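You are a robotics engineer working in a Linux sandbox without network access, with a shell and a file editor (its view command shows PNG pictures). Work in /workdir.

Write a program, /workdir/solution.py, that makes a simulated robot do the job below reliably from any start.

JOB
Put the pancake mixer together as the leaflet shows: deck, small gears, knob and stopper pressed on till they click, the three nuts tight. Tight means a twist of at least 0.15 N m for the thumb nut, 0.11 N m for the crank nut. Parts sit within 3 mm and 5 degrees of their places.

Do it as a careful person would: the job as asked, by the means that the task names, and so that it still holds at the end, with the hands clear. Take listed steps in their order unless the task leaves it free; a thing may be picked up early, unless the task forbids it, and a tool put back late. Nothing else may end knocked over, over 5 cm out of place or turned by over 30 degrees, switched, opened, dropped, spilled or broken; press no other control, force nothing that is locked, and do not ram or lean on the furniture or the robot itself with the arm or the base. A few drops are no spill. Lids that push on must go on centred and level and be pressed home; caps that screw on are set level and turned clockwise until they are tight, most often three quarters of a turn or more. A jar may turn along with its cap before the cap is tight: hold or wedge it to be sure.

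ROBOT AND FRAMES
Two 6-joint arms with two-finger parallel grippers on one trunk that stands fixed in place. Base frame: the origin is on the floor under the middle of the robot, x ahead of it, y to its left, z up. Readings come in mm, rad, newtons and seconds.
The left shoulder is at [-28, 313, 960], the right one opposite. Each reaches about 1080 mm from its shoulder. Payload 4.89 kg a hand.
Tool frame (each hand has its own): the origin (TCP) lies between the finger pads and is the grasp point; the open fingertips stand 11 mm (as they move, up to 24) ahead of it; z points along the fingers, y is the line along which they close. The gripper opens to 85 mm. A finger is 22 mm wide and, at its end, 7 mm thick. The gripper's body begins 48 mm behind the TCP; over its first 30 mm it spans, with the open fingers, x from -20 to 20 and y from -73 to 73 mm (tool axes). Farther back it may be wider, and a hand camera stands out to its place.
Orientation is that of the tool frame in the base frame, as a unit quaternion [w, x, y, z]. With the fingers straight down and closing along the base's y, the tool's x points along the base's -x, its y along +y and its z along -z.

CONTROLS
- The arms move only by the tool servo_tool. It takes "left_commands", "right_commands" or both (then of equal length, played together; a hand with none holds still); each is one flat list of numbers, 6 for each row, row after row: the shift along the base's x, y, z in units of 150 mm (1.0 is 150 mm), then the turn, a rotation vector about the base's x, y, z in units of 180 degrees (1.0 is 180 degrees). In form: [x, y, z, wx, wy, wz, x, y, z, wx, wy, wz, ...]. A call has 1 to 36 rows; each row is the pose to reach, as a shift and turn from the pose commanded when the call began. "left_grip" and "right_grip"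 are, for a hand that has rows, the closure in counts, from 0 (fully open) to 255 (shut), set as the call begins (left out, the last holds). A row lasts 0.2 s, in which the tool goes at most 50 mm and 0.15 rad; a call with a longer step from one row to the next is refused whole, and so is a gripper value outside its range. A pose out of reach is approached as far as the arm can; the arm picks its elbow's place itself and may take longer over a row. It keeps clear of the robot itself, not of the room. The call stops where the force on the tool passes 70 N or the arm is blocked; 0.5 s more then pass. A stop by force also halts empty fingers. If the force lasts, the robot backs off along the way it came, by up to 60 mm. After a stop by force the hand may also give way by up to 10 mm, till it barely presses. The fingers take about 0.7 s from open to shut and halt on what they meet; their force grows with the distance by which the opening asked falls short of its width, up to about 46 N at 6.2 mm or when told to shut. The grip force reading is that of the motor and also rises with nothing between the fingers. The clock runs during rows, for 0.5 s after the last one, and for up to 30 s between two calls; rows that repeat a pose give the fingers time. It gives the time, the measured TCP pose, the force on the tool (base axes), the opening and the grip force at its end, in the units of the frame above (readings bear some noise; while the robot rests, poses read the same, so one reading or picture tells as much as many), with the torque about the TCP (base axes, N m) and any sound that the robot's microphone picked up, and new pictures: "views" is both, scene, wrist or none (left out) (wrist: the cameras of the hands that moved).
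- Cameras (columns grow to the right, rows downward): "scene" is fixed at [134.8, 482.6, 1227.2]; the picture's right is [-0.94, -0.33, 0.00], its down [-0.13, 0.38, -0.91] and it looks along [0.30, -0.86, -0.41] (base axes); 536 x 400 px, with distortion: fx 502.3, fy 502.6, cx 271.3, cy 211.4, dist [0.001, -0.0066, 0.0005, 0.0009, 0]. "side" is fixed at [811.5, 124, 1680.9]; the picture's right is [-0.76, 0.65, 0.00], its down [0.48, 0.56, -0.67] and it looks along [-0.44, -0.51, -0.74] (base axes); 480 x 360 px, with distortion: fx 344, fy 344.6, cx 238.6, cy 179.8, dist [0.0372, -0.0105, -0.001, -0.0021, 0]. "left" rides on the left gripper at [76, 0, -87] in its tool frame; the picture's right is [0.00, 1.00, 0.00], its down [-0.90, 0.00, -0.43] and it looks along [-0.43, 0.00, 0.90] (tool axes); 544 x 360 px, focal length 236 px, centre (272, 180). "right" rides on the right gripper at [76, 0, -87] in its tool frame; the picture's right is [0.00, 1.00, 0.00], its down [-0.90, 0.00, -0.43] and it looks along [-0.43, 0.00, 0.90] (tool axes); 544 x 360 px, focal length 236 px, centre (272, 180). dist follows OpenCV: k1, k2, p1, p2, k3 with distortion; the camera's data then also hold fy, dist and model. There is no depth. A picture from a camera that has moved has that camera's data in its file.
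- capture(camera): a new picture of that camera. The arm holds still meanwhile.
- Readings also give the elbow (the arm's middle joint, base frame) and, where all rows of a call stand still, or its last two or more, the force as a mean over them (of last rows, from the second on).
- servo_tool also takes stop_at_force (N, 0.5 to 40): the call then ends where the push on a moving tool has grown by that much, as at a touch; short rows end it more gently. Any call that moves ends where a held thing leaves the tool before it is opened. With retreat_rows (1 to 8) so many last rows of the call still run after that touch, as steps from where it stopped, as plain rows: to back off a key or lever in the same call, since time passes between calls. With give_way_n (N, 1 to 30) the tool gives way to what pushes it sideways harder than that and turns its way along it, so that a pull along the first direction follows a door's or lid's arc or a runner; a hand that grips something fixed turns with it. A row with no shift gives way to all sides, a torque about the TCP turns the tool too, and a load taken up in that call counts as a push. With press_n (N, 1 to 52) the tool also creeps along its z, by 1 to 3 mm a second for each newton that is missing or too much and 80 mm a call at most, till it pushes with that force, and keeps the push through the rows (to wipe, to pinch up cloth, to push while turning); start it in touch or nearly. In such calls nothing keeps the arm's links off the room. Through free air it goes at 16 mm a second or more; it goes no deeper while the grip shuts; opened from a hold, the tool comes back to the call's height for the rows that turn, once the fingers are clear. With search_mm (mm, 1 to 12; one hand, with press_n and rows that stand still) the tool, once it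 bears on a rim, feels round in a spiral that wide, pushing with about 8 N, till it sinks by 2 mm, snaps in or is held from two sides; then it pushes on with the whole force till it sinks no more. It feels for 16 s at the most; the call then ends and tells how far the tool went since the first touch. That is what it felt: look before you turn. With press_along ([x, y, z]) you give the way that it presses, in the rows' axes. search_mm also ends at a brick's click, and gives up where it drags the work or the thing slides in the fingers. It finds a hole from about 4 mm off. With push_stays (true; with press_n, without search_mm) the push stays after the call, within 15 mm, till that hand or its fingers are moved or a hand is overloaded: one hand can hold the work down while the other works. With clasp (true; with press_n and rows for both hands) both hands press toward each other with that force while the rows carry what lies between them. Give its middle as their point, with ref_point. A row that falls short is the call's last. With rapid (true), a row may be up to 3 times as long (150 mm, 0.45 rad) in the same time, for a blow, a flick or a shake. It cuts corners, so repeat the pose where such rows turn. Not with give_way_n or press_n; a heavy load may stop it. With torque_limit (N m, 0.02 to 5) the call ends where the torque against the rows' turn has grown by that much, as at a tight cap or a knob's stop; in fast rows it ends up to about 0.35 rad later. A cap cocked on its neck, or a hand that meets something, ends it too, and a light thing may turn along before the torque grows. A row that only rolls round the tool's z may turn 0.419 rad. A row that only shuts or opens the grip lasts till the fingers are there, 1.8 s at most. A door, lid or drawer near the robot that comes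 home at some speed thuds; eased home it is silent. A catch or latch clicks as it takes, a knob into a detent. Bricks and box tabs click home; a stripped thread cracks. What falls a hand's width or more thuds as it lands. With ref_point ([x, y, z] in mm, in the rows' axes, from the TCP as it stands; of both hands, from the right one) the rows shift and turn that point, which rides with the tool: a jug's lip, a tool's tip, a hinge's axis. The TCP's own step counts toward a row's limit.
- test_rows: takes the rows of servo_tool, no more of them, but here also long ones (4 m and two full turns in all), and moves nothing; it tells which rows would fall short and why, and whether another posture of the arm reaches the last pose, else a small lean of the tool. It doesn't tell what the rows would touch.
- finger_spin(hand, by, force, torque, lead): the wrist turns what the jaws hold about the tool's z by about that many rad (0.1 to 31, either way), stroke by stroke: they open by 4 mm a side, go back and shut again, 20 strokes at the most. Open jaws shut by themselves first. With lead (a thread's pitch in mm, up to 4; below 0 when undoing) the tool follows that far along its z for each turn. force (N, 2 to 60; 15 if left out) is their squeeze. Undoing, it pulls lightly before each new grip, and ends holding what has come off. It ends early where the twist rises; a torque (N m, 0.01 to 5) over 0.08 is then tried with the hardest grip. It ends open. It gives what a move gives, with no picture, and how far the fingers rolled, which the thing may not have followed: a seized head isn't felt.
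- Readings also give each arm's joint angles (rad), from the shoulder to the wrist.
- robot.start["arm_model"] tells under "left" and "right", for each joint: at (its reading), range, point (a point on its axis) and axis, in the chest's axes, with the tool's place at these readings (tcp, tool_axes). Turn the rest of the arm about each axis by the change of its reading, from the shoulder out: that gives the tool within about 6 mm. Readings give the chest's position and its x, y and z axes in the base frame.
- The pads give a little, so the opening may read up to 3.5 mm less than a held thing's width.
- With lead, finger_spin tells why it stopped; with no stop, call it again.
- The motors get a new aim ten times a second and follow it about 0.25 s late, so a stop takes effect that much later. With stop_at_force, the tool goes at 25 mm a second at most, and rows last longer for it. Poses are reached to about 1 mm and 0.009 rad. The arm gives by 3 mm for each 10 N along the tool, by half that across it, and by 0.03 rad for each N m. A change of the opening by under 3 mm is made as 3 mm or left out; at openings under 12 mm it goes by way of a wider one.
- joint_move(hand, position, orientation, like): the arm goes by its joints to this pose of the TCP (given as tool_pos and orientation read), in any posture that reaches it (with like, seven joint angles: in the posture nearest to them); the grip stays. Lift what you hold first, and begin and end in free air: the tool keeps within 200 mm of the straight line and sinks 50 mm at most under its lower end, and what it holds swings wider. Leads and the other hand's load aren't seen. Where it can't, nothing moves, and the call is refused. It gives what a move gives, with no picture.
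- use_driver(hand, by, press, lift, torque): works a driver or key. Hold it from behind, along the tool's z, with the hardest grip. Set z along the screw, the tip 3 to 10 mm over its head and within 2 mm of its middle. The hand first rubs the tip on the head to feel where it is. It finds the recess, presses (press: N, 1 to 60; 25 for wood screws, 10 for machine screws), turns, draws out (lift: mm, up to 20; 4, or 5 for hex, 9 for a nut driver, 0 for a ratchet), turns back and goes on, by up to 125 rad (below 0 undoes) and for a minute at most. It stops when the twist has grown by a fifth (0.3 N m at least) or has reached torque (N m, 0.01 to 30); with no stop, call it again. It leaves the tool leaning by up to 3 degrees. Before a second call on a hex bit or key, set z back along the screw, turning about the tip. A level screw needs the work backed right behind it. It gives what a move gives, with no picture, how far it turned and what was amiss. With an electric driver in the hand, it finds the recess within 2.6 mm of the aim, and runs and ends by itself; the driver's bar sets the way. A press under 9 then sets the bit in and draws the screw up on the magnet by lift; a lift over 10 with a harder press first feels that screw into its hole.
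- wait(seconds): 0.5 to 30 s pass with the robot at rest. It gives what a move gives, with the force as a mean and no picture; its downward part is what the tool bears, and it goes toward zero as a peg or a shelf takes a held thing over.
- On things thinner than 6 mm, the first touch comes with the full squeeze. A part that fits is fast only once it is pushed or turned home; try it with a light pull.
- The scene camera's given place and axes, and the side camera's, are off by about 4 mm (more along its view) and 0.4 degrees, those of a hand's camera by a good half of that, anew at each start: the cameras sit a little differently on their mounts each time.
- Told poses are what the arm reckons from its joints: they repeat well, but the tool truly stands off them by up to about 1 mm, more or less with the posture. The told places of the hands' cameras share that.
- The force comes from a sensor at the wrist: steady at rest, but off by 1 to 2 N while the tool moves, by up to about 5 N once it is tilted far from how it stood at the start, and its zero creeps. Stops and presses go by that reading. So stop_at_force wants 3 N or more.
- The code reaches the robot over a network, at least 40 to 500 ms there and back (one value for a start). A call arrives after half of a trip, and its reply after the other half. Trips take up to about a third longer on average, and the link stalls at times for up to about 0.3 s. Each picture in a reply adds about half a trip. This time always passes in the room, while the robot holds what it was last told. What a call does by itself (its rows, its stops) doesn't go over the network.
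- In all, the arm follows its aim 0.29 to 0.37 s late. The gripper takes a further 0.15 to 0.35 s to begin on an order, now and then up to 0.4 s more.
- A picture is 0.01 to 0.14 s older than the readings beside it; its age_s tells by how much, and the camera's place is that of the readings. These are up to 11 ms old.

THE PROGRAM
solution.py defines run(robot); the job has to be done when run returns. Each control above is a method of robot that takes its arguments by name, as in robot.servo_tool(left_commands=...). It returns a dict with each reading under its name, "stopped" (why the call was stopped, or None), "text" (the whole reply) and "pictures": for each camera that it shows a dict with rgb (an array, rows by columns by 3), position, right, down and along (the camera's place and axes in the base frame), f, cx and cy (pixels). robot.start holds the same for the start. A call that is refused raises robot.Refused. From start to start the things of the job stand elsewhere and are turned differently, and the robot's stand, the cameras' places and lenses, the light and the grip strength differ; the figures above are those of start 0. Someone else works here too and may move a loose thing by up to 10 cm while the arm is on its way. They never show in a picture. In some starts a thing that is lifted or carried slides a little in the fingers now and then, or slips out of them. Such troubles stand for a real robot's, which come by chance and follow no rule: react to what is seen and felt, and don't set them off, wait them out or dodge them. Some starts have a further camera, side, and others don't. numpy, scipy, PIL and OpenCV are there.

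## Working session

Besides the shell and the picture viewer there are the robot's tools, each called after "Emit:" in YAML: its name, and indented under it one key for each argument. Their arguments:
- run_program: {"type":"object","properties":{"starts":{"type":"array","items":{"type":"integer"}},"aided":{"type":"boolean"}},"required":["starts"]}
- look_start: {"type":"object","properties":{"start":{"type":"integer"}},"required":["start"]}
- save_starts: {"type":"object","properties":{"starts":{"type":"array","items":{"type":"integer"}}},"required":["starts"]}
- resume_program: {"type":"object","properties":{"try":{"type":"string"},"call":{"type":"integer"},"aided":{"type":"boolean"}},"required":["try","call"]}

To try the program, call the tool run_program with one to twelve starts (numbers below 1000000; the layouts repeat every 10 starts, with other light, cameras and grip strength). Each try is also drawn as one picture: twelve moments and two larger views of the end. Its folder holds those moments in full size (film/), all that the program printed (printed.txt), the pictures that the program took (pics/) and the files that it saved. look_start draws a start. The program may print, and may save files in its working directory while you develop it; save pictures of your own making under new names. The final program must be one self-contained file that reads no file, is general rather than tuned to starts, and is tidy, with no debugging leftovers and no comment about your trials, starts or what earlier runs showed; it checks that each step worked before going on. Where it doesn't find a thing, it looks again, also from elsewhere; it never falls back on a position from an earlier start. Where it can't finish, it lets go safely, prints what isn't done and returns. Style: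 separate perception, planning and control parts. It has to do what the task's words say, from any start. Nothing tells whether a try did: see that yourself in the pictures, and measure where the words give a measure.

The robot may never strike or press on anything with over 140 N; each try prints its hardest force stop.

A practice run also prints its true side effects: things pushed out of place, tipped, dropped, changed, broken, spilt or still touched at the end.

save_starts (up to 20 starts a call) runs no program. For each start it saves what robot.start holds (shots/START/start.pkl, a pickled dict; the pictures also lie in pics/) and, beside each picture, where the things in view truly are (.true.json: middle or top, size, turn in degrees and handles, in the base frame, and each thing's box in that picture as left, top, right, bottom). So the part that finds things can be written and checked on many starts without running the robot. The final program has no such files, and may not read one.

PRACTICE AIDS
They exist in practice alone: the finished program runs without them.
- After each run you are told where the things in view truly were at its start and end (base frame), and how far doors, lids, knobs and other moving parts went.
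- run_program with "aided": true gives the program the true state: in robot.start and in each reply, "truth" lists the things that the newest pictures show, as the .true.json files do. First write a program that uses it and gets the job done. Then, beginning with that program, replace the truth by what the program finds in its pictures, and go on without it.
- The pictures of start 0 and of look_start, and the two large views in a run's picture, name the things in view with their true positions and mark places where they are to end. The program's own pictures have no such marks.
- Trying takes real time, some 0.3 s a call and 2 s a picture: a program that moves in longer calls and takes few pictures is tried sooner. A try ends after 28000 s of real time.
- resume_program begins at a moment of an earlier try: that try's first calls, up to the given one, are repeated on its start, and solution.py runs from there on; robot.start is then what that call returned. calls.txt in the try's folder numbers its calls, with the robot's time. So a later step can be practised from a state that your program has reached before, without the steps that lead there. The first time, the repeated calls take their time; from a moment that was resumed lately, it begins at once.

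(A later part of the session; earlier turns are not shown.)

```bash
cd /workdir; cat src/62_eyes.py
```

```text
# ======================================================================================
# Control: looking around
# ======================================================================================

SURE, LIKELY, PLAUSIBLE, POSSIBLE = 0.75, 0.58, 0.48, 0.4


class Lookout:
    """Takes the camera to where it sees well, and keeps the scene up to date."""

    def __init__(self, arm, planner):
        self.arm, self.planner, self.scene = arm, planner, planner.scene
        self.white, self.backdrop, self.assembly_views = None, None, []

    def travel(self, goal, load=None, grip=None):
        """Goes to a pose by a clear route."""
        openings = [self.arm.opening] + ([grip] if grip is not None and abs(grip - self.arm.opening) > 3 else [])
        legs = self.planner.route(self.arm.tool, goal, openings, load)
        stopped = self.arm.follow(legs, grip=grip) if legs else None
        if stopped:
            raise Trouble(f"a move was cut short: {stopped}")

    def look(self):
        view = self.arm.look()
        return self.backdrop.mark(paint(view, self.white)) if self.backdrop else view

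    def views_around(self, target, distance, count, **how):
        views = []
        for tool in self.planner.viewpoints(self.arm.camera.mount, self.arm.tool, target, distance, count, **how):
            with contextlib.suppress(Trouble):
                self.travel(tool, grip=OPEN)
                views.append(self.look())
        return views

    def overview(self, place, spread=60):
        """Four views of the surroundings of a place."""
        corners = [np.r_[place[:2], TABLE + 15] + self.scene.row[:3, :2] @ corner * spread
                   for corner in ((-1, -1), (-1, 1), (1, 1), (1, -1))]
        views = [view for corner in corners for view in self.views_around(corner, 290, 1)]
        return views if len(views) > 1 else self.survey()

    def sweep(self, radius, lean, roll, bearings):
        """Views from high up, on an arc around the arm's shoulder."""
        kinematics, views = self.arm.kinematics, []
        for bearing in rad(bearings):
            position = np.r_[(kinematics.base + radius * heading(bearing))[:2], TABLE + 390]
            self.travel(kinematics.tool(position, np.sin(lean) * heading(bearing) - np.cos(lean) * EZ, roll), grip=OPEN)
            views.append(self.look())
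        return views

    def survey(self):
        return self.sweep(400, 0.0, -0.3, (-50, -15, 20, 55)) + self.sweep(620, 0.25, -0.2, (55, 33, 11, -11, -33))

    def find_furniture(self):
        """Finds the boards, the bowl and the leaflet."""
        arm, scene = self.arm, self.scene
        arm.move(self.planner.raised(arm.tool, TABLE + 390), grip=OPEN)
        views = self.survey()
        self.white = white_of(views)
        boards = find_boards([paint(view, self.white) for view in views])
        if len(boards) < 2:
            views += [paint(view, self.white) for view in self.sweep(520, 0.5, -0.2, (-45, -20, 5, 30, 55))]
            boards = find_boards(views)
        if len(boards) < 2:
            raise Trouble("the two boards were not found")
        bowl = find_bowl(views, boards)
        bowl.fitted = True
        scene.things = boards + [bowl]
        scene.row = row_frame(boards, bowl, arm.kinematics.base)
        scene.leaflet, scene.wall = find_leaflet(views, scene.row), find_wall(views, scene.row)
        self.backdrop = Backdrop(views, scene.row, scene.leaflet)
        return [self.backdrop.mark(view) for view in views]

    def calibrate(self, views):
        """Finds the deck, and from views of it how the camera sits on the hand."""
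        camera = self.arm.camera
        for _ in range(4):
            decks = self.candidates(DECK, views, self.scene.row[:3, 3], 700)
            if not decks:
                views = [view for board in self.scene.of(BOARD) for view in self.overview(board.place)]
                continue
            views = self.views_around(decks[0][0].place, 250, 7, leans=(0, 0.45))
            deck, merit = recognise(DECK, decks[0][0].place, views, self.scene.things, self.floors())
            if merit > LIKELY and len(views) > 4:
                deck = camera.calibrate(deck, views)
                qualities = [edge_quality(deck, [view]) for view in views]
                if min(qualities) > 0.55 * max(qualities):
                    self.scene.things.append(deck)
                    return views
            camera.mount = NOMINAL_MOUNT
            views = self.overview(decks[0][0].place)
        raise Trouble("the deck was not found")

    def take_stock(self):
        """Finds all that is on the table. A part that does not show now is sought again when its turn comes."""
        scene = self.scene
        views = self.find_furniture()
        views += self.calibrate(views)
        for view in views:
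            view.camera = view.tool @ self.arm.camera.mount
        for board in sorted(scene.of(BOARD), key=lambda board: np.linalg.norm(board.place - self.arm.tool[:3, 3])):
            views += self.overview(board.place)
        for board in scene.of(BOARD):
            board.pose = refine(board, views, reaches=(3, 2), prior=UPRIGHT).pose
        scene.leaflet = refine_leaflet(scene.leaflet, views)
        scene.things += find_cups(views, scene.of(BOARD))
        for kind in LARGEST_FIRST[1:]:
            for _ in range(kind.count):
                scene.things += [thing for thing, merit in self.candidates(kind, views, scene.row[:3, 3], 700)[:1]]
        scene.unexplored = 0.0

    def floors(self):
        """The heights on which a loose part may stand."""
        tops = ((DECK, 12), (COVER, 24.7))
        return [TABLE, BOARD_TOP] + [thing.pose[2, 3] + top for kind, top in tops for thing in self.scene.of(kind, True)]

    def candidates(self, kind, views, around, reach, known=None):
        """The finds of such a part within reach of a place that are not yet known, each with its merit, best first."""
        known, finds = self.scene.things if known is None else known, []
        if len(views) < 2:
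            return finds
        sheet = top_view(3 if reach > 150 else 2, around, (reach + 60, reach + 60))
        cells = sheet.everywhere()
        allowed = self.scene.may_hold_parts(cells) & (np.linalg.norm(cells[..., :2] - around[:2], axis=-1) < reach)
        floors = self.floors()
        for place in likely_places(kind, views, known, sheet, allowed, [TABLE + 5] + floors[2:], 5):
            if all(other.distance(place) > 2 for other in known if other.kind not in (BOARD, BOWL)):
                finds.append(recognise(kind, place, views, known, floors))
                if finds[-1][1] > SURE:
                    break
        return sorted((find for find in finds if find[1] > POSSIBLE), key=lambda find: -find[1])

    def inspect(self, thing):
        """Takes a close look at a loose part and puts its pose right; returns whether it is there."""
        scene = self.scene
        for _ in range(3):
            views = self.views_around(thing.place, 150 + 1.1 * thing.shape.radius, 3, skip=[thing])
            if len(views) > 1 and is_missing(thing, views[-1:], scene.but(thing)):
                views = views[-1:] + self.views_around(thing.place, 250, 2, skip=[thing])
            self.track_neighbours(thing, views)
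            found, merit = recognise(thing.kind, thing.place, views, scene.but(thing), self.floors())
            if merit < LIKELY:
                nearby = self.candidates(thing.kind, views, thing.place, 130, scene.but(thing))
                found, merit = max(nearby + [(found, merit)], key=lambda find: find[1])
            if merit < PLAUSIBLE:
                return False
            moved, thing.pose = np.linalg.norm(found.place - thing.place), found.pose
            if moved < 25:
                return True
        return False

    def track_neighbours(self, thing, views):
        """Follows up loose parts near this one that are no longer where they were."""
        for other in self.scene.but(thing):
            known = self.scene.but(other)
            loose = other.kind in LARGEST_FIRST and not other.fitted
            if loose and np.linalg.norm(other.place - thing.place) < 200 and is_missing(other, views, known):
                for found, merit in self.candidates(other.kind, views, other.place, 130, known)[:1]:
                    other.pose = found.pose if merit > LIKELY else other.pose

    def locate(self, kind, near):
        """A loose part of the kind with a good pose. It is sought where it was seen, near a place, then everywhere."""
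        scene = self.scene
        for thing in sorted(scene.of(kind, False), key=lambda thing: np.linalg.norm(thing.place - near)):
            if self.inspect(thing):
                return thing
            scene.things.remove(thing)
            near = thing.place
        views = []
        for place, reach in ((near, 220), *((board.place, 300) for board in scene.of(BOARD)), (None, 750)):
            views += self.survey() if place is None else self.overview(place, 80)
            for thing, _ in self.candidates(kind, views, scene.row[:3, 3] if place is None else place, reach)[:3]:
                scene.things.append(thing)
                if self.inspect(thing):
                    return thing
                scene.things.remove(thing)
        raise Lost(f"no {kind.name} was found")

    def is_still_there(self, thing):
        view, known = self.look(), self.scene.but(thing)
        others = [other for other in known if other.kind is not BOARD and other.distance(thing.place) < 90]
        again = refine(thing, [view], others, prior=stiffness(np.eye(3), (3, 3, 0.1), (0.002, 0.002, 0.05)))
        needed = 0.4 if is_missing(thing, [view], known) else 0.12
        return np.linalg.norm(again.place - thing.place) < 3 and edge_quality(again, [view], others) > needed

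    def base(self):
        """The thing by whose edges the mixer's place is known."""
        return (self.scene.of(DECK, True) or self.scene.of(BOWL))[0]

    def mixer(self):
        """All that is fitted together, as one thing at the pose of its base."""
        base = self.base()
        parts = [thing for thing in self.scene.assembly() if thing.kind not in (BOWL, DECK)]
        return Thing(replace(base.kind, shape=Compound([base] + parts, (base.kind, STOPPER, COVER))), base.pose)

    def follow_assembly(self, views, screens=(), turns=()):
        """Moves the mixer to where the views show it; returns whether the newest of them shows it well.

        With turns it is sought farther off, and turned by each of them as well.
        """
        mixer = self.mixer()
        starts = [mixer]
        if len(turns):
            rough = refine(mixer, views, screens, (12, 8, 5), SLIDING).pose
            turned = [Thing(mixer.kind, rough @ level((0, 0, 0), yaw)) for yaw in turns]
            starts += sorted(turned, key=lambda thing: -edge_quality(thing, views, screens))[:2]
        fits = [refine(start, views, screens, (4, 3, 2), SLIDING) for start in starts]
        found = max(fits, key=lambda fit: edge_quality(fit, views, screens))
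        fine = edge_quality(found, views[-1:], screens) > 0.22
        if fine:
            self.scene.move_assembly(self.base(), found.pose)
        return fine

    def view_assembly(self, focus):
        """Views of the mixer around a point on it, by which its place is put right."""
        scene = self.scene
        for _ in range(3):
            base, bowl = self.base(), scene.of(BOWL)[0]
            on_base = apply(inverse(base.pose), focus)
            views = self.views_around(focus, 200, 3, skip=[bowl])
            if len(views) > 1 and self.follow_assembly(views, turns=rad(np.arange(-15, 16, 3))):
                self.assembly_views = views
                return views
            views = self.overview(bowl.place)
            shift = (find_rim(views, bowl.place) - bowl.place) * (1, 1, 0)
            scene.move_assembly(base, shifted(base.pose, shift))
            self.follow_assembly(views, turns=rad(np.arange(0, 360, 3)))
            focus = apply(base.pose, on_base)
        raise Trouble("the mixer was not found")

    def find_on_seat(self, thing, views):
        """Puts the pose of a part right that was left on the mixer; returns whether it is there."""
        others = [other for other in self.scene.assembly() if other is not thing and other.kind is not BOWL]
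        prior = stiffness(np.eye(3), (3, 3, 5), (0.08, 0.08, 0.3))
        fits = [with_best_phase(Thing(thing.kind, shifted(thing.pose, up * EZ)), views, others, reaches=(4, 3, 2), prior=prior)
                for up in (0, 4, -4)]
        best = max(fits, key=lambda fit: edge_quality(fit, views, others))
        there = edge_quality(best, views, others) > 0.22
        if there:
            thing.pose = best.pose
        return there

    def find_crank(self, views):
        """Puts the pose of the crank right, which turns freely round the post; its knob goes with it."""
        crank, knobs = self.scene.of(CRANK, True)[0], self.scene.of(KNOB, True)
        others = [other for other in self.scene.assembly() if other.kind not in (BOWL, CRANK, KNOB)]
        turned = [Thing(CRANK, self.base().pose @ level((0, 0, 0), yaw) @ CRANK_UNDER_NUT) for yaw in rad(np.arange(0, 360, 3))]
        prior = stiffness(np.eye(3), (0.3, 0.3, 0.3), (0.005, 0.005, 0.2))
        fits = [refine(guess, views, others + riding_on(guess, crank, knobs), (3, 2), prior, np.zeros(3))
                for guess in sorted(turned, key=lambda guess: -edge_quality(guess, views, others))[:4]]
        best = max(fits, key=lambda fit: edge_quality(fit, views, others + riding_on(fit, crank, knobs)))
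        if edge_quality(best, views, others + riding_on(best, crank, knobs)) < 0.25:
            raise Trouble("the crank arm was not made out")
        for knob, moved in zip(knobs, riding_on(best, crank, knobs)):
            knob.pose = moved.pose
        crank.pose = best.pose

    def look_in_hand(self, load):
        """Puts the pose of a part right that has just been gripped, and notes how it looks."""
        view = self.look()
        prior = stiffness(view.tool[:3, :3], (0.3, 0.1, 0.1), (0.002, 0.003, 0.02))
        found = refine(load.at(view.tool), [view], (), (4, 3, 2), prior, load.pinched)
        load.held, load.tracing = inverse(view.tool) @ found.pose, Tracing(found, view)
```

```bash
cd /workdir; cat src/64_hand.py src/17_steps.py
```

```text
# ======================================================================================
# Control: handling the parts
# ======================================================================================

TOUCH, RESISTING = 5.0, 0.12
STROKE, PITCH = 5.6, 1.0


def peck_offsets(spacing, reach):
    """Places on a honeycomb around the origin, nearest first."""
    cells = grid(np.arange(-4, 5), np.arange(-4, 5)) @ np.array([(1, 0, 0), (0.5, 0.866, 0)]) * spacing
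    radii = np.linalg.norm(cells, axis=1).round(2)
    return [cells[i] for i in np.lexsort((np.arctan2(cells[:, 1], cells[:, 0]), radii)) if radii[i] <= reach]


class Hand:
    """Takes, carries, lowers, presses and turns parts."""

    def __init__(self, lookout):
        self.lookout, self.arm, self.scene = lookout, lookout.arm, lookout.scene
        self.load, self.taken_from, self.last_held = None, None, None

    @property
    def thing(self):
        return self.load.at(self.arm.tool)

    def back_off(self):
        """Draws the fingers back, and lifts them till they are clear of everything however far they open."""
        tool = self.arm.tool @ pose((0, 0, -APPROACH))
        self.arm.move(tool)
        for lift in range(0, 100, 10):
            if self.lookout.planner.room(shifted(tool, lift * EZ), np.linspace(0, OPEN, 5)) > 8:
                break
        if lift:
            self.arm.move(shifted(tool, lift * EZ))

    def close_on(self, thing, transfer):
        """Closes the fingers on a part."""
        arm, load = self.arm, transfer.load
        tool = thing.pose @ inverse(load.held)
        self.lookout.travel(tool @ pose((0, 0, -APPROACH)), grip=transfer.opening)
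        if not self.lookout.is_still_there(thing):
            raise Trouble(f"the {thing.kind.name} is no longer where it was seen")
        blocked = arm.feel(tool @ pose((0, 0, -6)), 6, pace=5) or arm.feel(tool, 6, pace=2)
        if blocked and np.linalg.norm((arm.tool - tool)[:3, 3]) > 2.5:
            self.back_off()
            raise Trouble(f"the fingers met something beside the {thing.kind.name}")
        arm.grip(0)
        if abs(arm.opening - load.band.width) > 4.5:
            arm.grip(transfer.opening)
            self.back_off()
            raise Trouble(f"the fingers did not get hold of the {thing.kind.name}")

    def take(self, thing, transfer):
        """Makes a part the hand's load; it is not lifted yet."""
        self.close_on(thing, transfer)
        transfer.load.centre_on(inverse(self.arm.tool) @ thing.pose)
        self.lookout.look_in_hand(transfer.load)
        self.load, self.taken_from = transfer.load, thing.pose
        self.scene.things.remove(thing)

    def swing(self, handle, transfer, pivot, by):
        """Takes a handle round an upright axis."""
        self.close_on(handle, transfer)
        origin, shares = self.arm.tool, np.linspace(0, 1, int(abs(by) / 0.1) + 3)[1:]
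        tools = [twisted(origin, pivot, np.r_[0, 0, 0, share * by * EZ]) for share in shares]
        self.arm.servo(rows_from(origin, tools), stop_at_force=8)
        self.arm.grip(transfer.opening)
        self.back_off()

    def check_hold(self):
        self.last_held = self.thing.place
        if self.arm.opening < self.load.band.width - 5:
            name, self.load = self.load.kind.name, None
            raise Trouble(f"the {name} has slipped out of the fingers")

    def carry(self, placed):
        """Brings the part to a pose."""
        try:
            if np.linalg.norm((self.thing.pose - self.taken_from)[:3, 3]) < 5:
                self.arm.move(shifted(self.arm.tool, LIFT * EZ))
            self.lookout.travel(placed @ inverse(self.load.held), self.load)
        finally:
            self.check_hold()

    def sink(self, placed):
        """Brings the part down to a pose, slowly and straight."""
        met = self.arm.feel(placed @ inverse(self.load.held), TOUCH + 1, pace=5)
        self.check_hold()
        if met:
            raise Trouble(f"the {self.load.kind.name} met something on its way down")

    def follow_slide(self, view):
        """Puts the part's pose in the hand right if the view shows that it has slid; returns by how much."""
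        load, held = self.load, slid_pose(self.load, view)
        skin = load.kind.shape.skin
        slide = np.linalg.norm(apply(held, skin) - apply(load.held, skin), axis=1).mean()
        if slide < 1.4:
            return 0.0
        load.held = held
        return slide

    def let_go(self, fitted=False):
        """Opens the fingers and draws them back; returns the part, which is in the scene again."""
        thing, width = self.thing, self.load.band.width
        thing.fitted, self.load = fitted, None
        self.scene.things.append(thing)
        self.arm.grip(width + 9)
        self.back_off()
        return thing

    def put_down(self, placed):
        self.carry(shifted(placed, LIFT * EZ))
        self.follow_slide(self.lookout.look())
        tool = placed @ inverse(self.load.held)
        self.arm.move(shifted(tool, LIFT * EZ))
        if not self.arm.feel(shifted(tool, 6 * EZ), TOUCH, pace=5):
            self.arm.feel(shifted(tool, -10 * EZ), TOUCH, pace=1.5)
        self.check_hold()
        return self.let_go()

    def put_back(self):
        """Frees the hand: the part goes back to where it was taken from, or else straight down."""
        for _ in range(3):
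            with contextlib.suppress(Trouble):
                if self.load:
                    self.arm.move(shifted(self.arm.tool, 25 * EZ))
                    self.follow_slide(self.lookout.look())
                    self.put_down(self.taken_from)
        if self.load:
            self.arm.feel(shifted(self.arm.tool, (TABLE - self.arm.tool[2, 3]) * EZ), TOUCH)
            self.let_go()

    def height_over(self, placed):
        return (self.thing.pose - placed)[:3, 3] @ placed[:3, 2]

    def press(self, forces, enough):
        """Presses down with each force in turn till that is enough, and then takes the load off."""
        for force in forces:
            if not enough():
                self.arm.stay(5, press_n=force)
        self.arm.ease()

    def lower_into(self, placed, step):
        """Lowers the part and presses it in. Where it misses its hole or peg, places all around are tried."""
        arm, up = self.arm, placed[:3, 2]
        above, square = self.height_over(placed), angle(self.load.held[:3, 2], -EZ) < rad(10)

        def is_caught():
            return self.height_over(placed) < step.caught

        def is_home():
            return arm.clicked() if step.clicks else self.height_over(placed) < 1.5

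        for offset in peck_offsets(0.8, 2.5):
            aim = shifted(placed, offset) @ inverse(self.load.held)
            if offset.any():
                arm.move(shifted(arm.tool, (above - self.height_over(placed)) * up))
            arm.move(shifted(aim, above * up))
            if above < 20 or not arm.feel(shifted(aim, 14 * up), TOUCH, pace=4):
                arm.feel(shifted(aim, -2.5 * up), TOUCH, pace=1.5)
            if square and not is_caught():
                self.press([7], is_caught)
            self.check_hold()
            above = self.height_over(placed) + 2.5
            if is_caught():
                if square and step.forces:
                    self.press(step.forces, is_home)
                return
        arm.move(shifted(arm.tool, (step.entry + 10 - self.height_over(placed)) * up))
        raise Trouble(f"the {step.kind.name} did not find its seat")

    def push(self, thing, tool, forces):
        """Presses on a part with the shut fingertips, till it clicks or the forces are through."""
        self.lookout.travel(tool @ pose((0, 0, -25)), grip=0)
        if self.arm.feel(tool @ pose((0, 0, 8)), TOUCH):
            self.press(forces, self.arm.clicked)
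        self.back_off()

    def regrip(self, height):
        """Lets go of the nut, rolls the hand back at the height and grips again; returns the twist read in between."""
        arm = self.arm
        arm.grip(self.load.band.width + 9)
        arm.roll(-STROKE / 2 - arm.kinematics.roll(arm.tool), (height - arm.tool[2, 3]) * EZ)
        idle = arm.twist
        arm.stay(3)
        idle = (idle + 2 * arm.twist) / 3
        arm.grip(0)
        self.check_hold()
        return idle

    def stroke(self, pace, idle):
        """Turns the nut on by one stroke; returns whether it began to resist.

        The mean of the forces at two opposite rolls tells how far the hand is off the nut's axis.
        """
        arm, first = self.arm, self.arm.force
        if arm.roll(np.pi, -1.3 * PITCH * EZ, pace, torque_limit=RESISTING) or arm.twist - idle > RESISTING:
            return True
        aside = COMPLIANCE * (first + arm.force) / 2 * (1, 1, 0)
        return bool(arm.roll(STROKE - np.pi, aside - 0.4 * PITCH * EZ, pace, torque_limit=RESISTING))

    def tighten(self, twist, idle):
        """Turns the nut by small steps; returns whether it has twice stood the twist."""
        arm, twists = self.arm, [0.0]
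        while sorted(twists + [0.0])[-2] < twist and len(twists) < (20 if max(twists) > 0.08 else 7):
            arm.roll(0.11 if twists[-1] < 0.1 else 0.06, pace=0.06, press_n=10)
            twists.append(arm.twist - idle)
        arm.ease()
        return sorted(twists)[-2] >= twist

    def screw(self, placed, step):
        """Runs the nut down its thread, the last turns slowly, and tightens it; returns whether the twist was reached."""
        left = max(self.height_over(placed), 0)
        lowest = self.arm.tool[2, 3] - left
        for _ in range(13):
            resists = self.stroke(0.4 if left > 1.6 else 0.15, self.regrip(lowest + left))
            left = max(left - PITCH * (self.arm.kinematics.roll(self.arm.tool) + STROKE / 2) / (2 * np.pi), 0)
            if resists and self.tighten(step.twist, self.regrip(lowest + left)):
                return True
        return False


@dataclass(frozen=True, eq=False)
class Step:
    """One part's way into the mixer. Its seat is given in the frame of the thing that it goes on.

    It is lowered from `entry` above the seat, and has found its hole or peg once it is no higher than `caught`.
    Then it is pressed with the `forces` in turn, till it clicks if it `clicks`, or turned to the `twist` (N m).
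    """
    kind: Kind
    on: Kind
    seat: np.ndarray
    entry: float
    caught: float
    forces: tuple = (8,)
    clicks: bool = False
    twist: float = 0.0
    yaws: tuple = tuple(rad(np.arange(0, 360, 15)))


CRANK_BEARING = np.pi / 2
CRANK_UNDER_NUT = pose((0, 0, 51.3), turn(EY * rad(2)))
STEPS = (
    Step(DECK, BOWL, level((0, 0, 97.5)), 8, 5, (15, 30, 45), clicks=True),
    Step(STOPPER, DECK, level((0, -60, 5)), 7, 4.5, (15, 30, 45), clicks=True),
    *(Step(BEATER, DECK, level((x, 0, -75)), 87, 10, (8, 14)) for x in (42, -42)),
    *(Step(SMALL_GEAR, DECK, level((x, 0, 20.5)), 11, 6, (15, 30), clicks=True) for x in (42, -42)),
    Step(LARGE_GEAR, DECK, level((0, 0, 12.5)), 61, 4),
    Step(COVER, DECK, level((0, 0, 12.5)), 61, 4, yaws=(0, np.pi)),
    *(Step(THUMB_NUT, DECK, level((x, 0, 37.7)), 11, 8.2, (), twist=0.23) for x in (70, -70)),
    Step(CRANK, DECK, level((0, 0, 49.7), CRANK_BEARING), 24, 4, yaws=(0,)),
    Step(CRANK_NUT, DECK, level((0, 0, 63)), 11, 8.2, (), twist=0.19),
    Step(KNOB, CRANK, level((55, 0, 12)), 16, 11, (15, 30, 45), clicks=True),
)
```

```bash
cd /workdir; cat src/26_room.py src/28_recognise.py
```

```text
# ======================================================================================
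# Perception: what stands on the table
# ======================================================================================

UPRIGHT = stiffness(np.eye(3), (20, 20, 0.05), (1e-4, 1e-4, 1))
TABLE_LENGTH = 1200.0
LEAFLET_HALF, LEAFLET_HEIGHT, LEAFLET_LEAN = 210.0, 265.0, rad(29.5)
LEAFLET = Kind("leaflet", Shape([rod(-1, 0, 1, spread=(209, 151))], period=2 * np.pi, spacing=10), "pale")
LEAFLET_FACE = pose(rotation=turn(EX * (np.pi / 2 - LEAFLET_LEAN))) @ level((0, 152, 0))
LEAFLET_RED_DRAWINGS = np.array([(-40, 58), (115, 58), (-84, 150)])


def edge_quality(thing, views, others=()):
    """How well the thing's edges show in the views, from 0 to 1."""
    edges = [(view, *visible_edges(thing, view, others)) for view in views]
    weights = [edge_terms(thing.pose, *entry, 2)[2] for entry in edges if len(entry[1])]
    return np.concatenate(weights + [np.zeros(8)]).mean()


def find_boards(views):
    """The two blue boards."""
    sheet, boards = top_view(3), []
    blue = sheet.mean(views, [view.layers["blue"] for view in views], 9)
    joined = cv2.morphologyEx(np.uint8(blue > 0.5), cv2.MORPH_OPEN, np.ones((3, 3)))
    _, labels, stats, _ = cv2.connectedComponentsWithStats(cv2.dilate(joined, np.ones((15, 15))))
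    for label in 1 + np.argsort(-stats[1:, cv2.CC_STAT_AREA])[:4]:
        middle, size, turned = cv2.minAreaRect(cv2.findNonZero(np.uint8(labels == label) * joined))
        if 210 < min(size) * sheet.step and max(size) * sheet.step < 320:
            guesses = [Thing(BOARD, level(sheet.points(middle), rad(turned + extra))) for extra in (0, 90)]
            fits = [refine(guess, views, reaches=(9, 5, 3), prior=UPRIGHT) for guess in guesses]
            boards.append(max(fits, key=lambda board: edge_quality(board, views)))
    return boards[:2]


def find_bowl(views, boards):
    sheet = top_view(4, np.mean([board.place for board in boards], axis=0), (300, 300))
    cream = sheet.mean(views, [view.layers["cream"] for view in views], 70)
    place, response = sheet.peak(sheet.circles(views, 85, 105, 4) * (0.3 + sheet.disc_mean(cream, 75)))
    return refine(Thing(BOWL, level(place)), views, reaches=(6, 4, 2), prior=UPRIGHT)


def find_rim(views, around):
    """The middle of the mixer's round top."""
    sheet = top_view(3, around, (260, 260))
    return sheet.peak(sheet.circles(views, 87, 107, 3))[0]


def find_cups(views, boards):
    """The two cups that one of the boards carries."""
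    pairs = [[refine(Thing(CUP, board.pose @ level((0, 0, 0), yaw) @ level(place)), views, reaches=(3, 2), prior=UPRIGHT)
              for place in CUP_PLACES] for board in boards for yaw in (0, np.pi)]
    return max(pairs, key=lambda pair: sum(edge_quality(cup, views) for cup in pair))


def find_leaflet(views, row):
    """The frame at the middle of the leaflet's lower edge, with y to its back; found by its red drawings."""
    across, up = LEAFLET_RED_DRAWINGS.T
    drawings = np.c_[across, up * np.sin(LEAFLET_LEAN), up * np.cos(LEAFLET_LEAN)]
    reds = [cv2.GaussianBlur(view.layers["red"], (0, 0), 6) - cv2.GaussianBlur(view.layers["red"], (0, 0), 20)
            for view in views]
    feet = apply(row, grid(np.arange(-160, 161, 4), np.arange(70, 340, 4), [0]))
    best = (-np.inf, None)
    for yaw in yaw_of(row) + rad(np.arange(-24, 25, 2)):
        points = feet[:, None] + drawings @ turn(EZ * yaw).T
        match = sum(sample(red * view.free, view.project(points)).sum(1) for view, red in zip(views, reds))
        best = max(best, (match.max(), level(feet[match.argmax()], yaw)), key=lambda entry: entry[0])
    return best[1]


def refine_leaflet(leaflet, views):
    """The leaflet's frame, put right by the sheet's outline."""
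    fits = [refine(Thing(LEAFLET, leaflet @ level((x, 0, 0), yaw) @ LEAFLET_FACE), views, reaches=(10, 7, 4, 3), prior=UPRIGHT)
            for x in (-14, 0, 14) for yaw in (0, 0.06)]
    return max(fits, key=lambda fit: edge_quality(fit, views)).pose @ inverse(LEAFLET_FACE)


def row_frame(boards, bowl, base):
    """The frame at the bowl whose x runs along the row of boards and whose y points away from the robot."""
    along = np.mean([wrap(yaw_of(board.pose) - yaw_of(boards[0].pose), np.pi / 2) for board in boards])
    line = boards[1].place - boards[0].place
    bearing = np.arctan2(line[1], line[0])
    yaw = bearing + wrap(yaw_of(boards[0].pose) + along - bearing, np.pi / 2)
    if heading(yaw + np.pi / 2) @ (bowl.place - base) < 0:
        yaw += np.pi
    return level(bowl.pose[:3, 3], yaw)


def find_wall(views, row):
    """A frame on the wall at the table's right end, with x into the wall; found by the table's left edge."""
    best = (-np.inf, None)
    for yaw in yaw_of(row) + rad(np.arange(-9, 10)):
        sheet = Sheet(level(np.r_[row[:2, 3], TABLE], yaw), (-680, -460), (-100, 260), 3)
        shade = sheet.mean(views, [view.image.min(-1) for view in views]).mean(0)
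        rise = shade[2:] - shade[:-2]
        best = max(best, (rise.max(), level(sheet.points((rise.argmax() + 1, 0)), yaw)), key=lambda entry: entry[0])
    return best[1] @ level((TABLE_LENGTH, 0, 0))


class Backdrop:
    """Tells where a picture shows the room or the leaflet, against which dull colours mean nothing."""

    def __init__(self, views, row, leaflet):
        self.table = top_view(5, row[:3, 3], (800, 800))
        top = np.uint8(self.table.mean(views, [np.maximum(v.layers["white"], v.layers["blue"]) for v in views]) > 0.5)
        top = cv2.morphologyEx(top, cv2.MORPH_OPEN, np.ones((3, 3)))
        top = cv2.morphologyEx(top, cv2.MORPH_CLOSE, cv2.getStructuringElement(cv2.MORPH_ELLIPSE, (19, 19)))
        outline = max(cv2.findContours(top, cv2.RETR_EXTERNAL, cv2.CHAIN_APPROX_SIMPLE)[0], key=cv2.contourArea)
        self.top = cv2.erode(cv2.fillPoly(0 * top, [outline], 1), np.ones((3, 3)))
        self.leaflet = Sheet(leaflet @ LEAFLET_FACE, (-230, 230), (-167, 167), 5)

    def mark(self, view):
        view.layers["room"] = 1 - self.table.as_seen(view, self.top)
        view.layers["leaflet"] = self.leaflet.as_seen(view, np.ones(self.leaflet.size[::-1]))
        return view

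# ======================================================================================
# Perception: finding the parts
# ======================================================================================


def silhouette(lens, hulls, placed, size):
    mask = np.zeros(size, np.uint8)
    for hull in hulls:
        corners = np.clip(lens.project(apply(placed, hull)), -2000, 2000)
        cv2.fillConvexPoly(mask, cv2.convexHull(np.int32(np.round(8 * corners))), 1, shift=3)
    return mask


def covered_by(things, view, margin=2):
    """The pixels of a view that these things fill."""
    mask = np.zeros(view.free.shape, np.uint8)
    for thing in things:
        if view.depth(thing.place) > 30:
            mask |= silhouette(view, thing.shape.hulls, thing.pose, mask.shape)
    return cv2.dilate(mask, np.ones((2 * margin + 1,) * 2)).astype(np.float32)


def evidence(kind, view, known):
    """For each pixel: 1 where it has the kind's colour, -1 where it has not, 0 where that tells nothing."""
    layer = view.layers[kind.colour]
    rivals = [thing for thing in known if thing.kind is not BOARD and thing.kind.colour in LOOK_ALIKES[kind.colour]]
    signed = 2 * layer - 1
    if kind.colour == "pale":
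        boards = [thing for thing in known if thing.kind is BOARD]
        on_blue = cv2.erode(covered_by(boards, view, 0), np.ones((5, 5)))
        signed = np.minimum(signed, on_blue)
        if kind is CRANK_NUT:
            rims = covered_by(boards, view) - on_blue
            busy = cv2.morphologyEx(view.layers["edges"] * (1 - rims), cv2.MORPH_CLOSE, np.ones((7, 7)))
            signed = np.where(on_blue > 0, signed, np.minimum(2 * layer - 1, 1.2 * busy - 0.2))
    doubt = np.max([covered_by(rivals, view)] + [view.layers[name] for name in BACKDROPS.get(kind.colour, ())], axis=0)
    return np.minimum(signed, 1 - 1.2 * doubt) * view.free


BACKDROPS = {"dark": ("room",), "pale": ("room", "leaflet")}
LOOK_ALIKES = {"red": ("red",), "green": (), "orange": ("orange", "tan"), "tan": ("orange", "cream"),
               "dark": ("dark", "pale", "red", "orange"), "pale": ("pale", "dark", "blue", "cream", "red", "orange", "tan", "green")}


def likely_places(kind, views, known, sheet, allowed, floors, count):
    """The places where the views agree best on the kind's colour."""
    layers = [np.maximum(evidence(kind, view, known), 0) for view in views]
    core, radius = kind.shape.core[2], kind.shape.core_radius
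    heights = [floor - TABLE + h for floor in floors for h in ((core, 15) if core > 40 else (core,))]
    responses = []
    for height in heights:
        agreed = sheet.mean(views, layers, height) ** 2
        if kind is DECK:
            responses.append(0.3 * sheet.disc_mean(agreed, radius) + sheet.circles(views, 87, height + 6, 4))
        else:
            responses.append(sheet.disc_mean(agreed, 0.7 * radius) - 0.5 * sheet.disc_mean(agreed, 2 * radius))
    response, levels = np.max(responses, 0) * allowed, np.argmax(responses, 0)
    cells, places = sheet.everywhere(), []
    while len(places) < count and response.max() > 0.04:
        row, column = np.unravel_index(response.argmax(), response.shape)
        places.append(sheet.points((column, row), heights[levels[row, column]]))
        response[np.linalg.norm(cells[..., :2] - places[-1][:2], axis=-1) < 1.3 * radius] = 0
    return places


class Window(Lens):
    """The evidence of one view around a place, on a scale that suits the part."""
    SIZE = 96

    def __init__(self, kind, view, place, known):
        scale = self.SIZE / (3 * kind.shape.core_radius + 36) * view.depth(place) / view.focal
        shift = self.SIZE / 2 - scale * view.project(place)
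        super().__init__(view.camera, view.focal * scale, view.centre * scale + shift)
        self.evidence = cv2.warpAffine(evidence(kind, view, known), np.c_[scale * np.eye(2), shift], (self.SIZE,) * 2)

    def outline(self, thing):
        return silhouette(self, thing.shape.tinted, thing.pose, self.evidence.shape)


def stances(kind):
    """The orientations from which a search for the part's pose begins."""
    period = kind.shape.period
    yaws = np.arange(0, period - 0.01, rad(15)) if period > 1 else [0.0]
    for lean in rad(kind.leans):
        count = max(1, int(round((36 if kind is BEATER else 20) * np.sin(lean))))
        for bearing, yaw in itertools.product(np.arange(count) * 2 * np.pi / count, yaws):
            yield turn(heading(bearing) * lean) @ turn(EZ * yaw)


def meeting_point(lenses, pixels, near):
    """Where the rays through one pixel of each lens meet."""
    system, pull = 0.01 * np.eye(3), 0.01 * near
    for lens, pixel in zip(lenses, pixels):
        across = np.eye(3) - np.outer(*[lens.rays(pixel)] * 2)
        system, pull = system + across, pull + across @ lens.eye
    return np.linalg.solve(system, pull)


def centroid(mask, otherwise):
    moments = cv2.moments(np.float32(mask))
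    return np.array([moments["m10"], moments["m01"]]) / moments["m00"] if moments["m00"] > 3 else otherwise


def colour_match(thing, windows):
    """How well the thing's outline covers its colour: 1 at best, and less if that colour runs on around it."""
    inside = around = area = 0.0
    for window in windows:
        mask = window.outline(thing)
        inside += np.sum(window.evidence * mask)
        around += np.sum(np.maximum(window.evidence, 0) * (cv2.dilate(mask, np.ones((13, 13))) - mask))
        area += mask.sum()
    return (inside - 0.7 * around) / max(area, 1)


def slide_onto_colour(thing, windows):
    """Shifts the thing, and turns it on the spot, for as long as its outline takes in more of its colour."""
    def score(placed):
        return sum(np.sum(window.evidence * window.outline(Thing(thing.kind, placed))) for window in windows)

    shape, placed = thing.shape, thing.pose
    best = score(placed)
    for size in (0.12, 0.05):
        for nudge in size * np.diag([shape.core_radius] * 3 + [1] * 3)[[0, 1, 2] + [5] * int(shape.period > 1)]:
            for twist in (nudge, -nudge):
                while (found := score(moved := twisted(placed, apply(placed, shape.core), twist))) > best + 1:
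                    best, placed = found, moved
    return Thing(thing.kind, placed)


def outline_guesses(kind, windows, place, count):
    """The few poses, each turned differently, whose outlines suit the windows best."""
    for _ in range(4):
        blobs = []
        for window in windows:
            disc = np.zeros(window.evidence.shape, np.float32)
            reach = 1.15 * kind.shape.core_radius * window.focal / window.depth(place)
            cv2.circle(disc, tuple(np.int32(np.round(window.project(place)))), int(reach), 1, -1)
            blobs.append(centroid(np.maximum(window.evidence, 0) * disc, window.project(place)))
        place = meeting_point(windows, blobs, place)
    guesses = []
    for rotation in stances(kind):
        thing = Thing(kind, pose(place - rotation @ kind.shape.core, rotation))
        errors = [blob - centroid(window.outline(thing), blob) for window, blob in zip(windows, blobs)]
        middle = meeting_point(windows, [window.project(place) + e for window, e in zip(windows, errors)], place)
        thing.pose = shifted(thing.pose, middle - place)
        guesses.append((sum(np.sum(window.evidence * window.outline(thing)) for window in windows), thing))
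    ranked = [thing for _, thing in sorted(guesses, key=lambda guess: -guess[0])]
    upright = [thing for thing in ranked if tilt_of(thing.pose) < 0.01]
    return [slide_onto_colour(thing, windows) for thing in dict.fromkeys(upright[:2] + ranked[:count])]


def levelled(thing, height):
    """The thing set upright, with its underside at the height."""
    rotation = swing(thing.pose[:3, 2], EZ) @ thing.pose[:3, :3]
    return Thing(thing.kind, pose(np.r_[(thing.place - rotation @ thing.shape.core)[:2], height], rotation))


def laid_down(beater, known):
    """The beater resting on its collar and on the end of its cage, whose wires show too poorly to tell its tilt."""
    along, collar = unit(beater.pose[:3, 2] * (1, 1, 0)), apply(beater.pose, (0, 0, 90.5))
    ends = np.array([collar, collar - 82 * along]) * (1, 1, 0) + (TABLE + 4) * EZ
    on_board = np.any([board.distance(ends) < 0 for board in known if board.kind is BOARD], axis=0)
    ends[:, 2] = np.where(on_board, BOARD_TOP, TABLE) + (17.9, 12.8)
    rotation = swing(EZ, ends[0] - ends[1])
    return Thing(BEATER, pose(ends[0] - rotation @ (0, 0, 90.5), rotation))


def with_best_phase(thing, views, others, **how):
    """Refines a gear from several turns of its teeth, and any other part as it is."""
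    turns = np.arange(3) * thing.shape.period / 3 if 0 < thing.shape.period < 1 else [0.0]
    fits = [refine(Thing(thing.kind, thing.pose @ level((0, 0, 0), yaw)), views, others, **how) for yaw in turns]
    return max(fits, key=lambda fit: edge_quality(fit, views, others)) if len(fits) > 1 else fits[0]


def gap_below(thing, known):
    """How far the thing floats above whatever could carry it; negative if it is sunk into something."""
    skin = apply(thing.pose, thing.shape.skin)
    carriers = [other for other in known if other.kind is BOARD or other.fitted and other.kind is not BOWL]
    return min([skin[:, 2].min() - TABLE] + [other.distance(skin).min() for other in carriers])


def views_of(place, views, known, count):
    """The nearest views that show a place."""
    point = np.reshape(place, (1, 3))
    clear = [view for view in views if view.shows(point)[0] and view.depth(place) > 50
             and not any(other.hides(point, view.eye)[0] for other in known if other.kind is not BOARD)]
    return sorted(clear, key=lambda view: np.linalg.norm(view.eye - place) ** 2 / view.depth(place))[:count]


def recognise(kind, place, views, known, floors):
    """The best pose of such a part near the place, and a merit that is about 1 or more for a true find."""
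    views = views_of(place, views, known, 4)
    if len(views) < 2:
        return None, -np.inf
    windows = [Window(kind, view, place, known) for view in views]
    others = [other for other in known if other.kind is not BOARD and other.distance(place) < 90]
    if kind is DECK:
        round_ones = [refine(Thing(kind, level(place - kind.shape.core, yaw)), views, reaches=(8, 5)) for yaw in (0, 2, 4)]
        start = max(round_ones, key=lambda thing: edge_quality(thing, views))
        turned = [Thing(kind, start.pose @ level((0, 0, 0), yaw)) for yaw in rad(np.arange(0, 360, 4))]
        guesses = sorted(turned, key=lambda thing: -edge_quality(thing, views[:2]))[:4]
    else:
        guesses = outline_guesses(kind, windows, place, 40 if kind.shape.radius < 20 else 12)
    fits = [with_best_phase(guess, views, others, reaches=(4, 3, 2)) for guess in guesses]
    merits = [edge_quality(fit, views, others) + colour_match(fit, windows) * 0.6
              - 0.03 * max(0, abs(gap_below(fit, known)) - 2.5) for fit in fits]
    for fit in [fits[index] for index in np.argsort(merits)[-3:]]:
        resting = [levelled(fit, floor) for floor in floors if tilt_of(fit.pose) < rad(12)]
        resting += [laid_down(fit, known)] if kind is BEATER and abs(fit.pose[2, 2]) < 0.3 else []
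        for guess in (guess for guess in resting if abs(guess.place[2] - fit.place[2]) < 4.5):
            fits.append(with_best_phase(guess, views, others, reaches=(3, 2), prior=UPRIGHT))
            merits.append(edge_quality(fits[-1], views, others) + colour_match(fits[-1], windows) * 0.6 + 0.1)
    best = fits[np.argmax(merits)]
    if kind is SMALL_GEAR and tilt_of(best.pose) > np.pi / 2:
        best.pose = best.pose @ pose((0, 0, kind.shape.height), turn(EX * np.pi))
    return best, max(merits)


def is_missing(thing, views, known):
    """Whether views that would show the thing show hardly any of its colour there."""
    windows = [Window(thing.kind, view, thing.place, known) for view in views_of(thing.place, views, known, 3)]
    shown = [np.sum(window.evidence * mask) / max(mask.sum(), 1) for window in windows for mask in [window.outline(thing)]]
    return bool(shown) and shown[-1] < -0.45


def riding_on(moved, carrier, things):
    """The things as they stand when their carrier has moved."""
    return [Thing(thing.kind, moved.pose @ inverse(carrier.pose) @ thing.pose) for thing in things]


def slid_pose(load, view):
    """The load's pose in the tool frame. It is the known one unless another suits the view clearly better."""
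    traced = Thing(replace(load.kind, shape=load.tracing), view.tool @ load.held)
    down = view.tool[:3, :3] @ (-view.tool[2, :3] * (1, 0, 1))
    prior = stiffness(view.tool[:3, :3], (1, 0.1, 2), (0.002, 0.1, 0.03))
    fits = [refine(Thing(traced.kind, shifted(traced.pose, by * down)), [view], (), (4, 3, 2), prior, load.pinched)
            for by in np.arange(0, load.slack + 6, 2.5)]
    best = max(fits, key=lambda fit: edge_quality(fit, [view]))
    return inverse(view.tool) @ best.pose if edge_quality(best, [view]) > 1.15 * edge_quality(traced, [view]) else load.held
```

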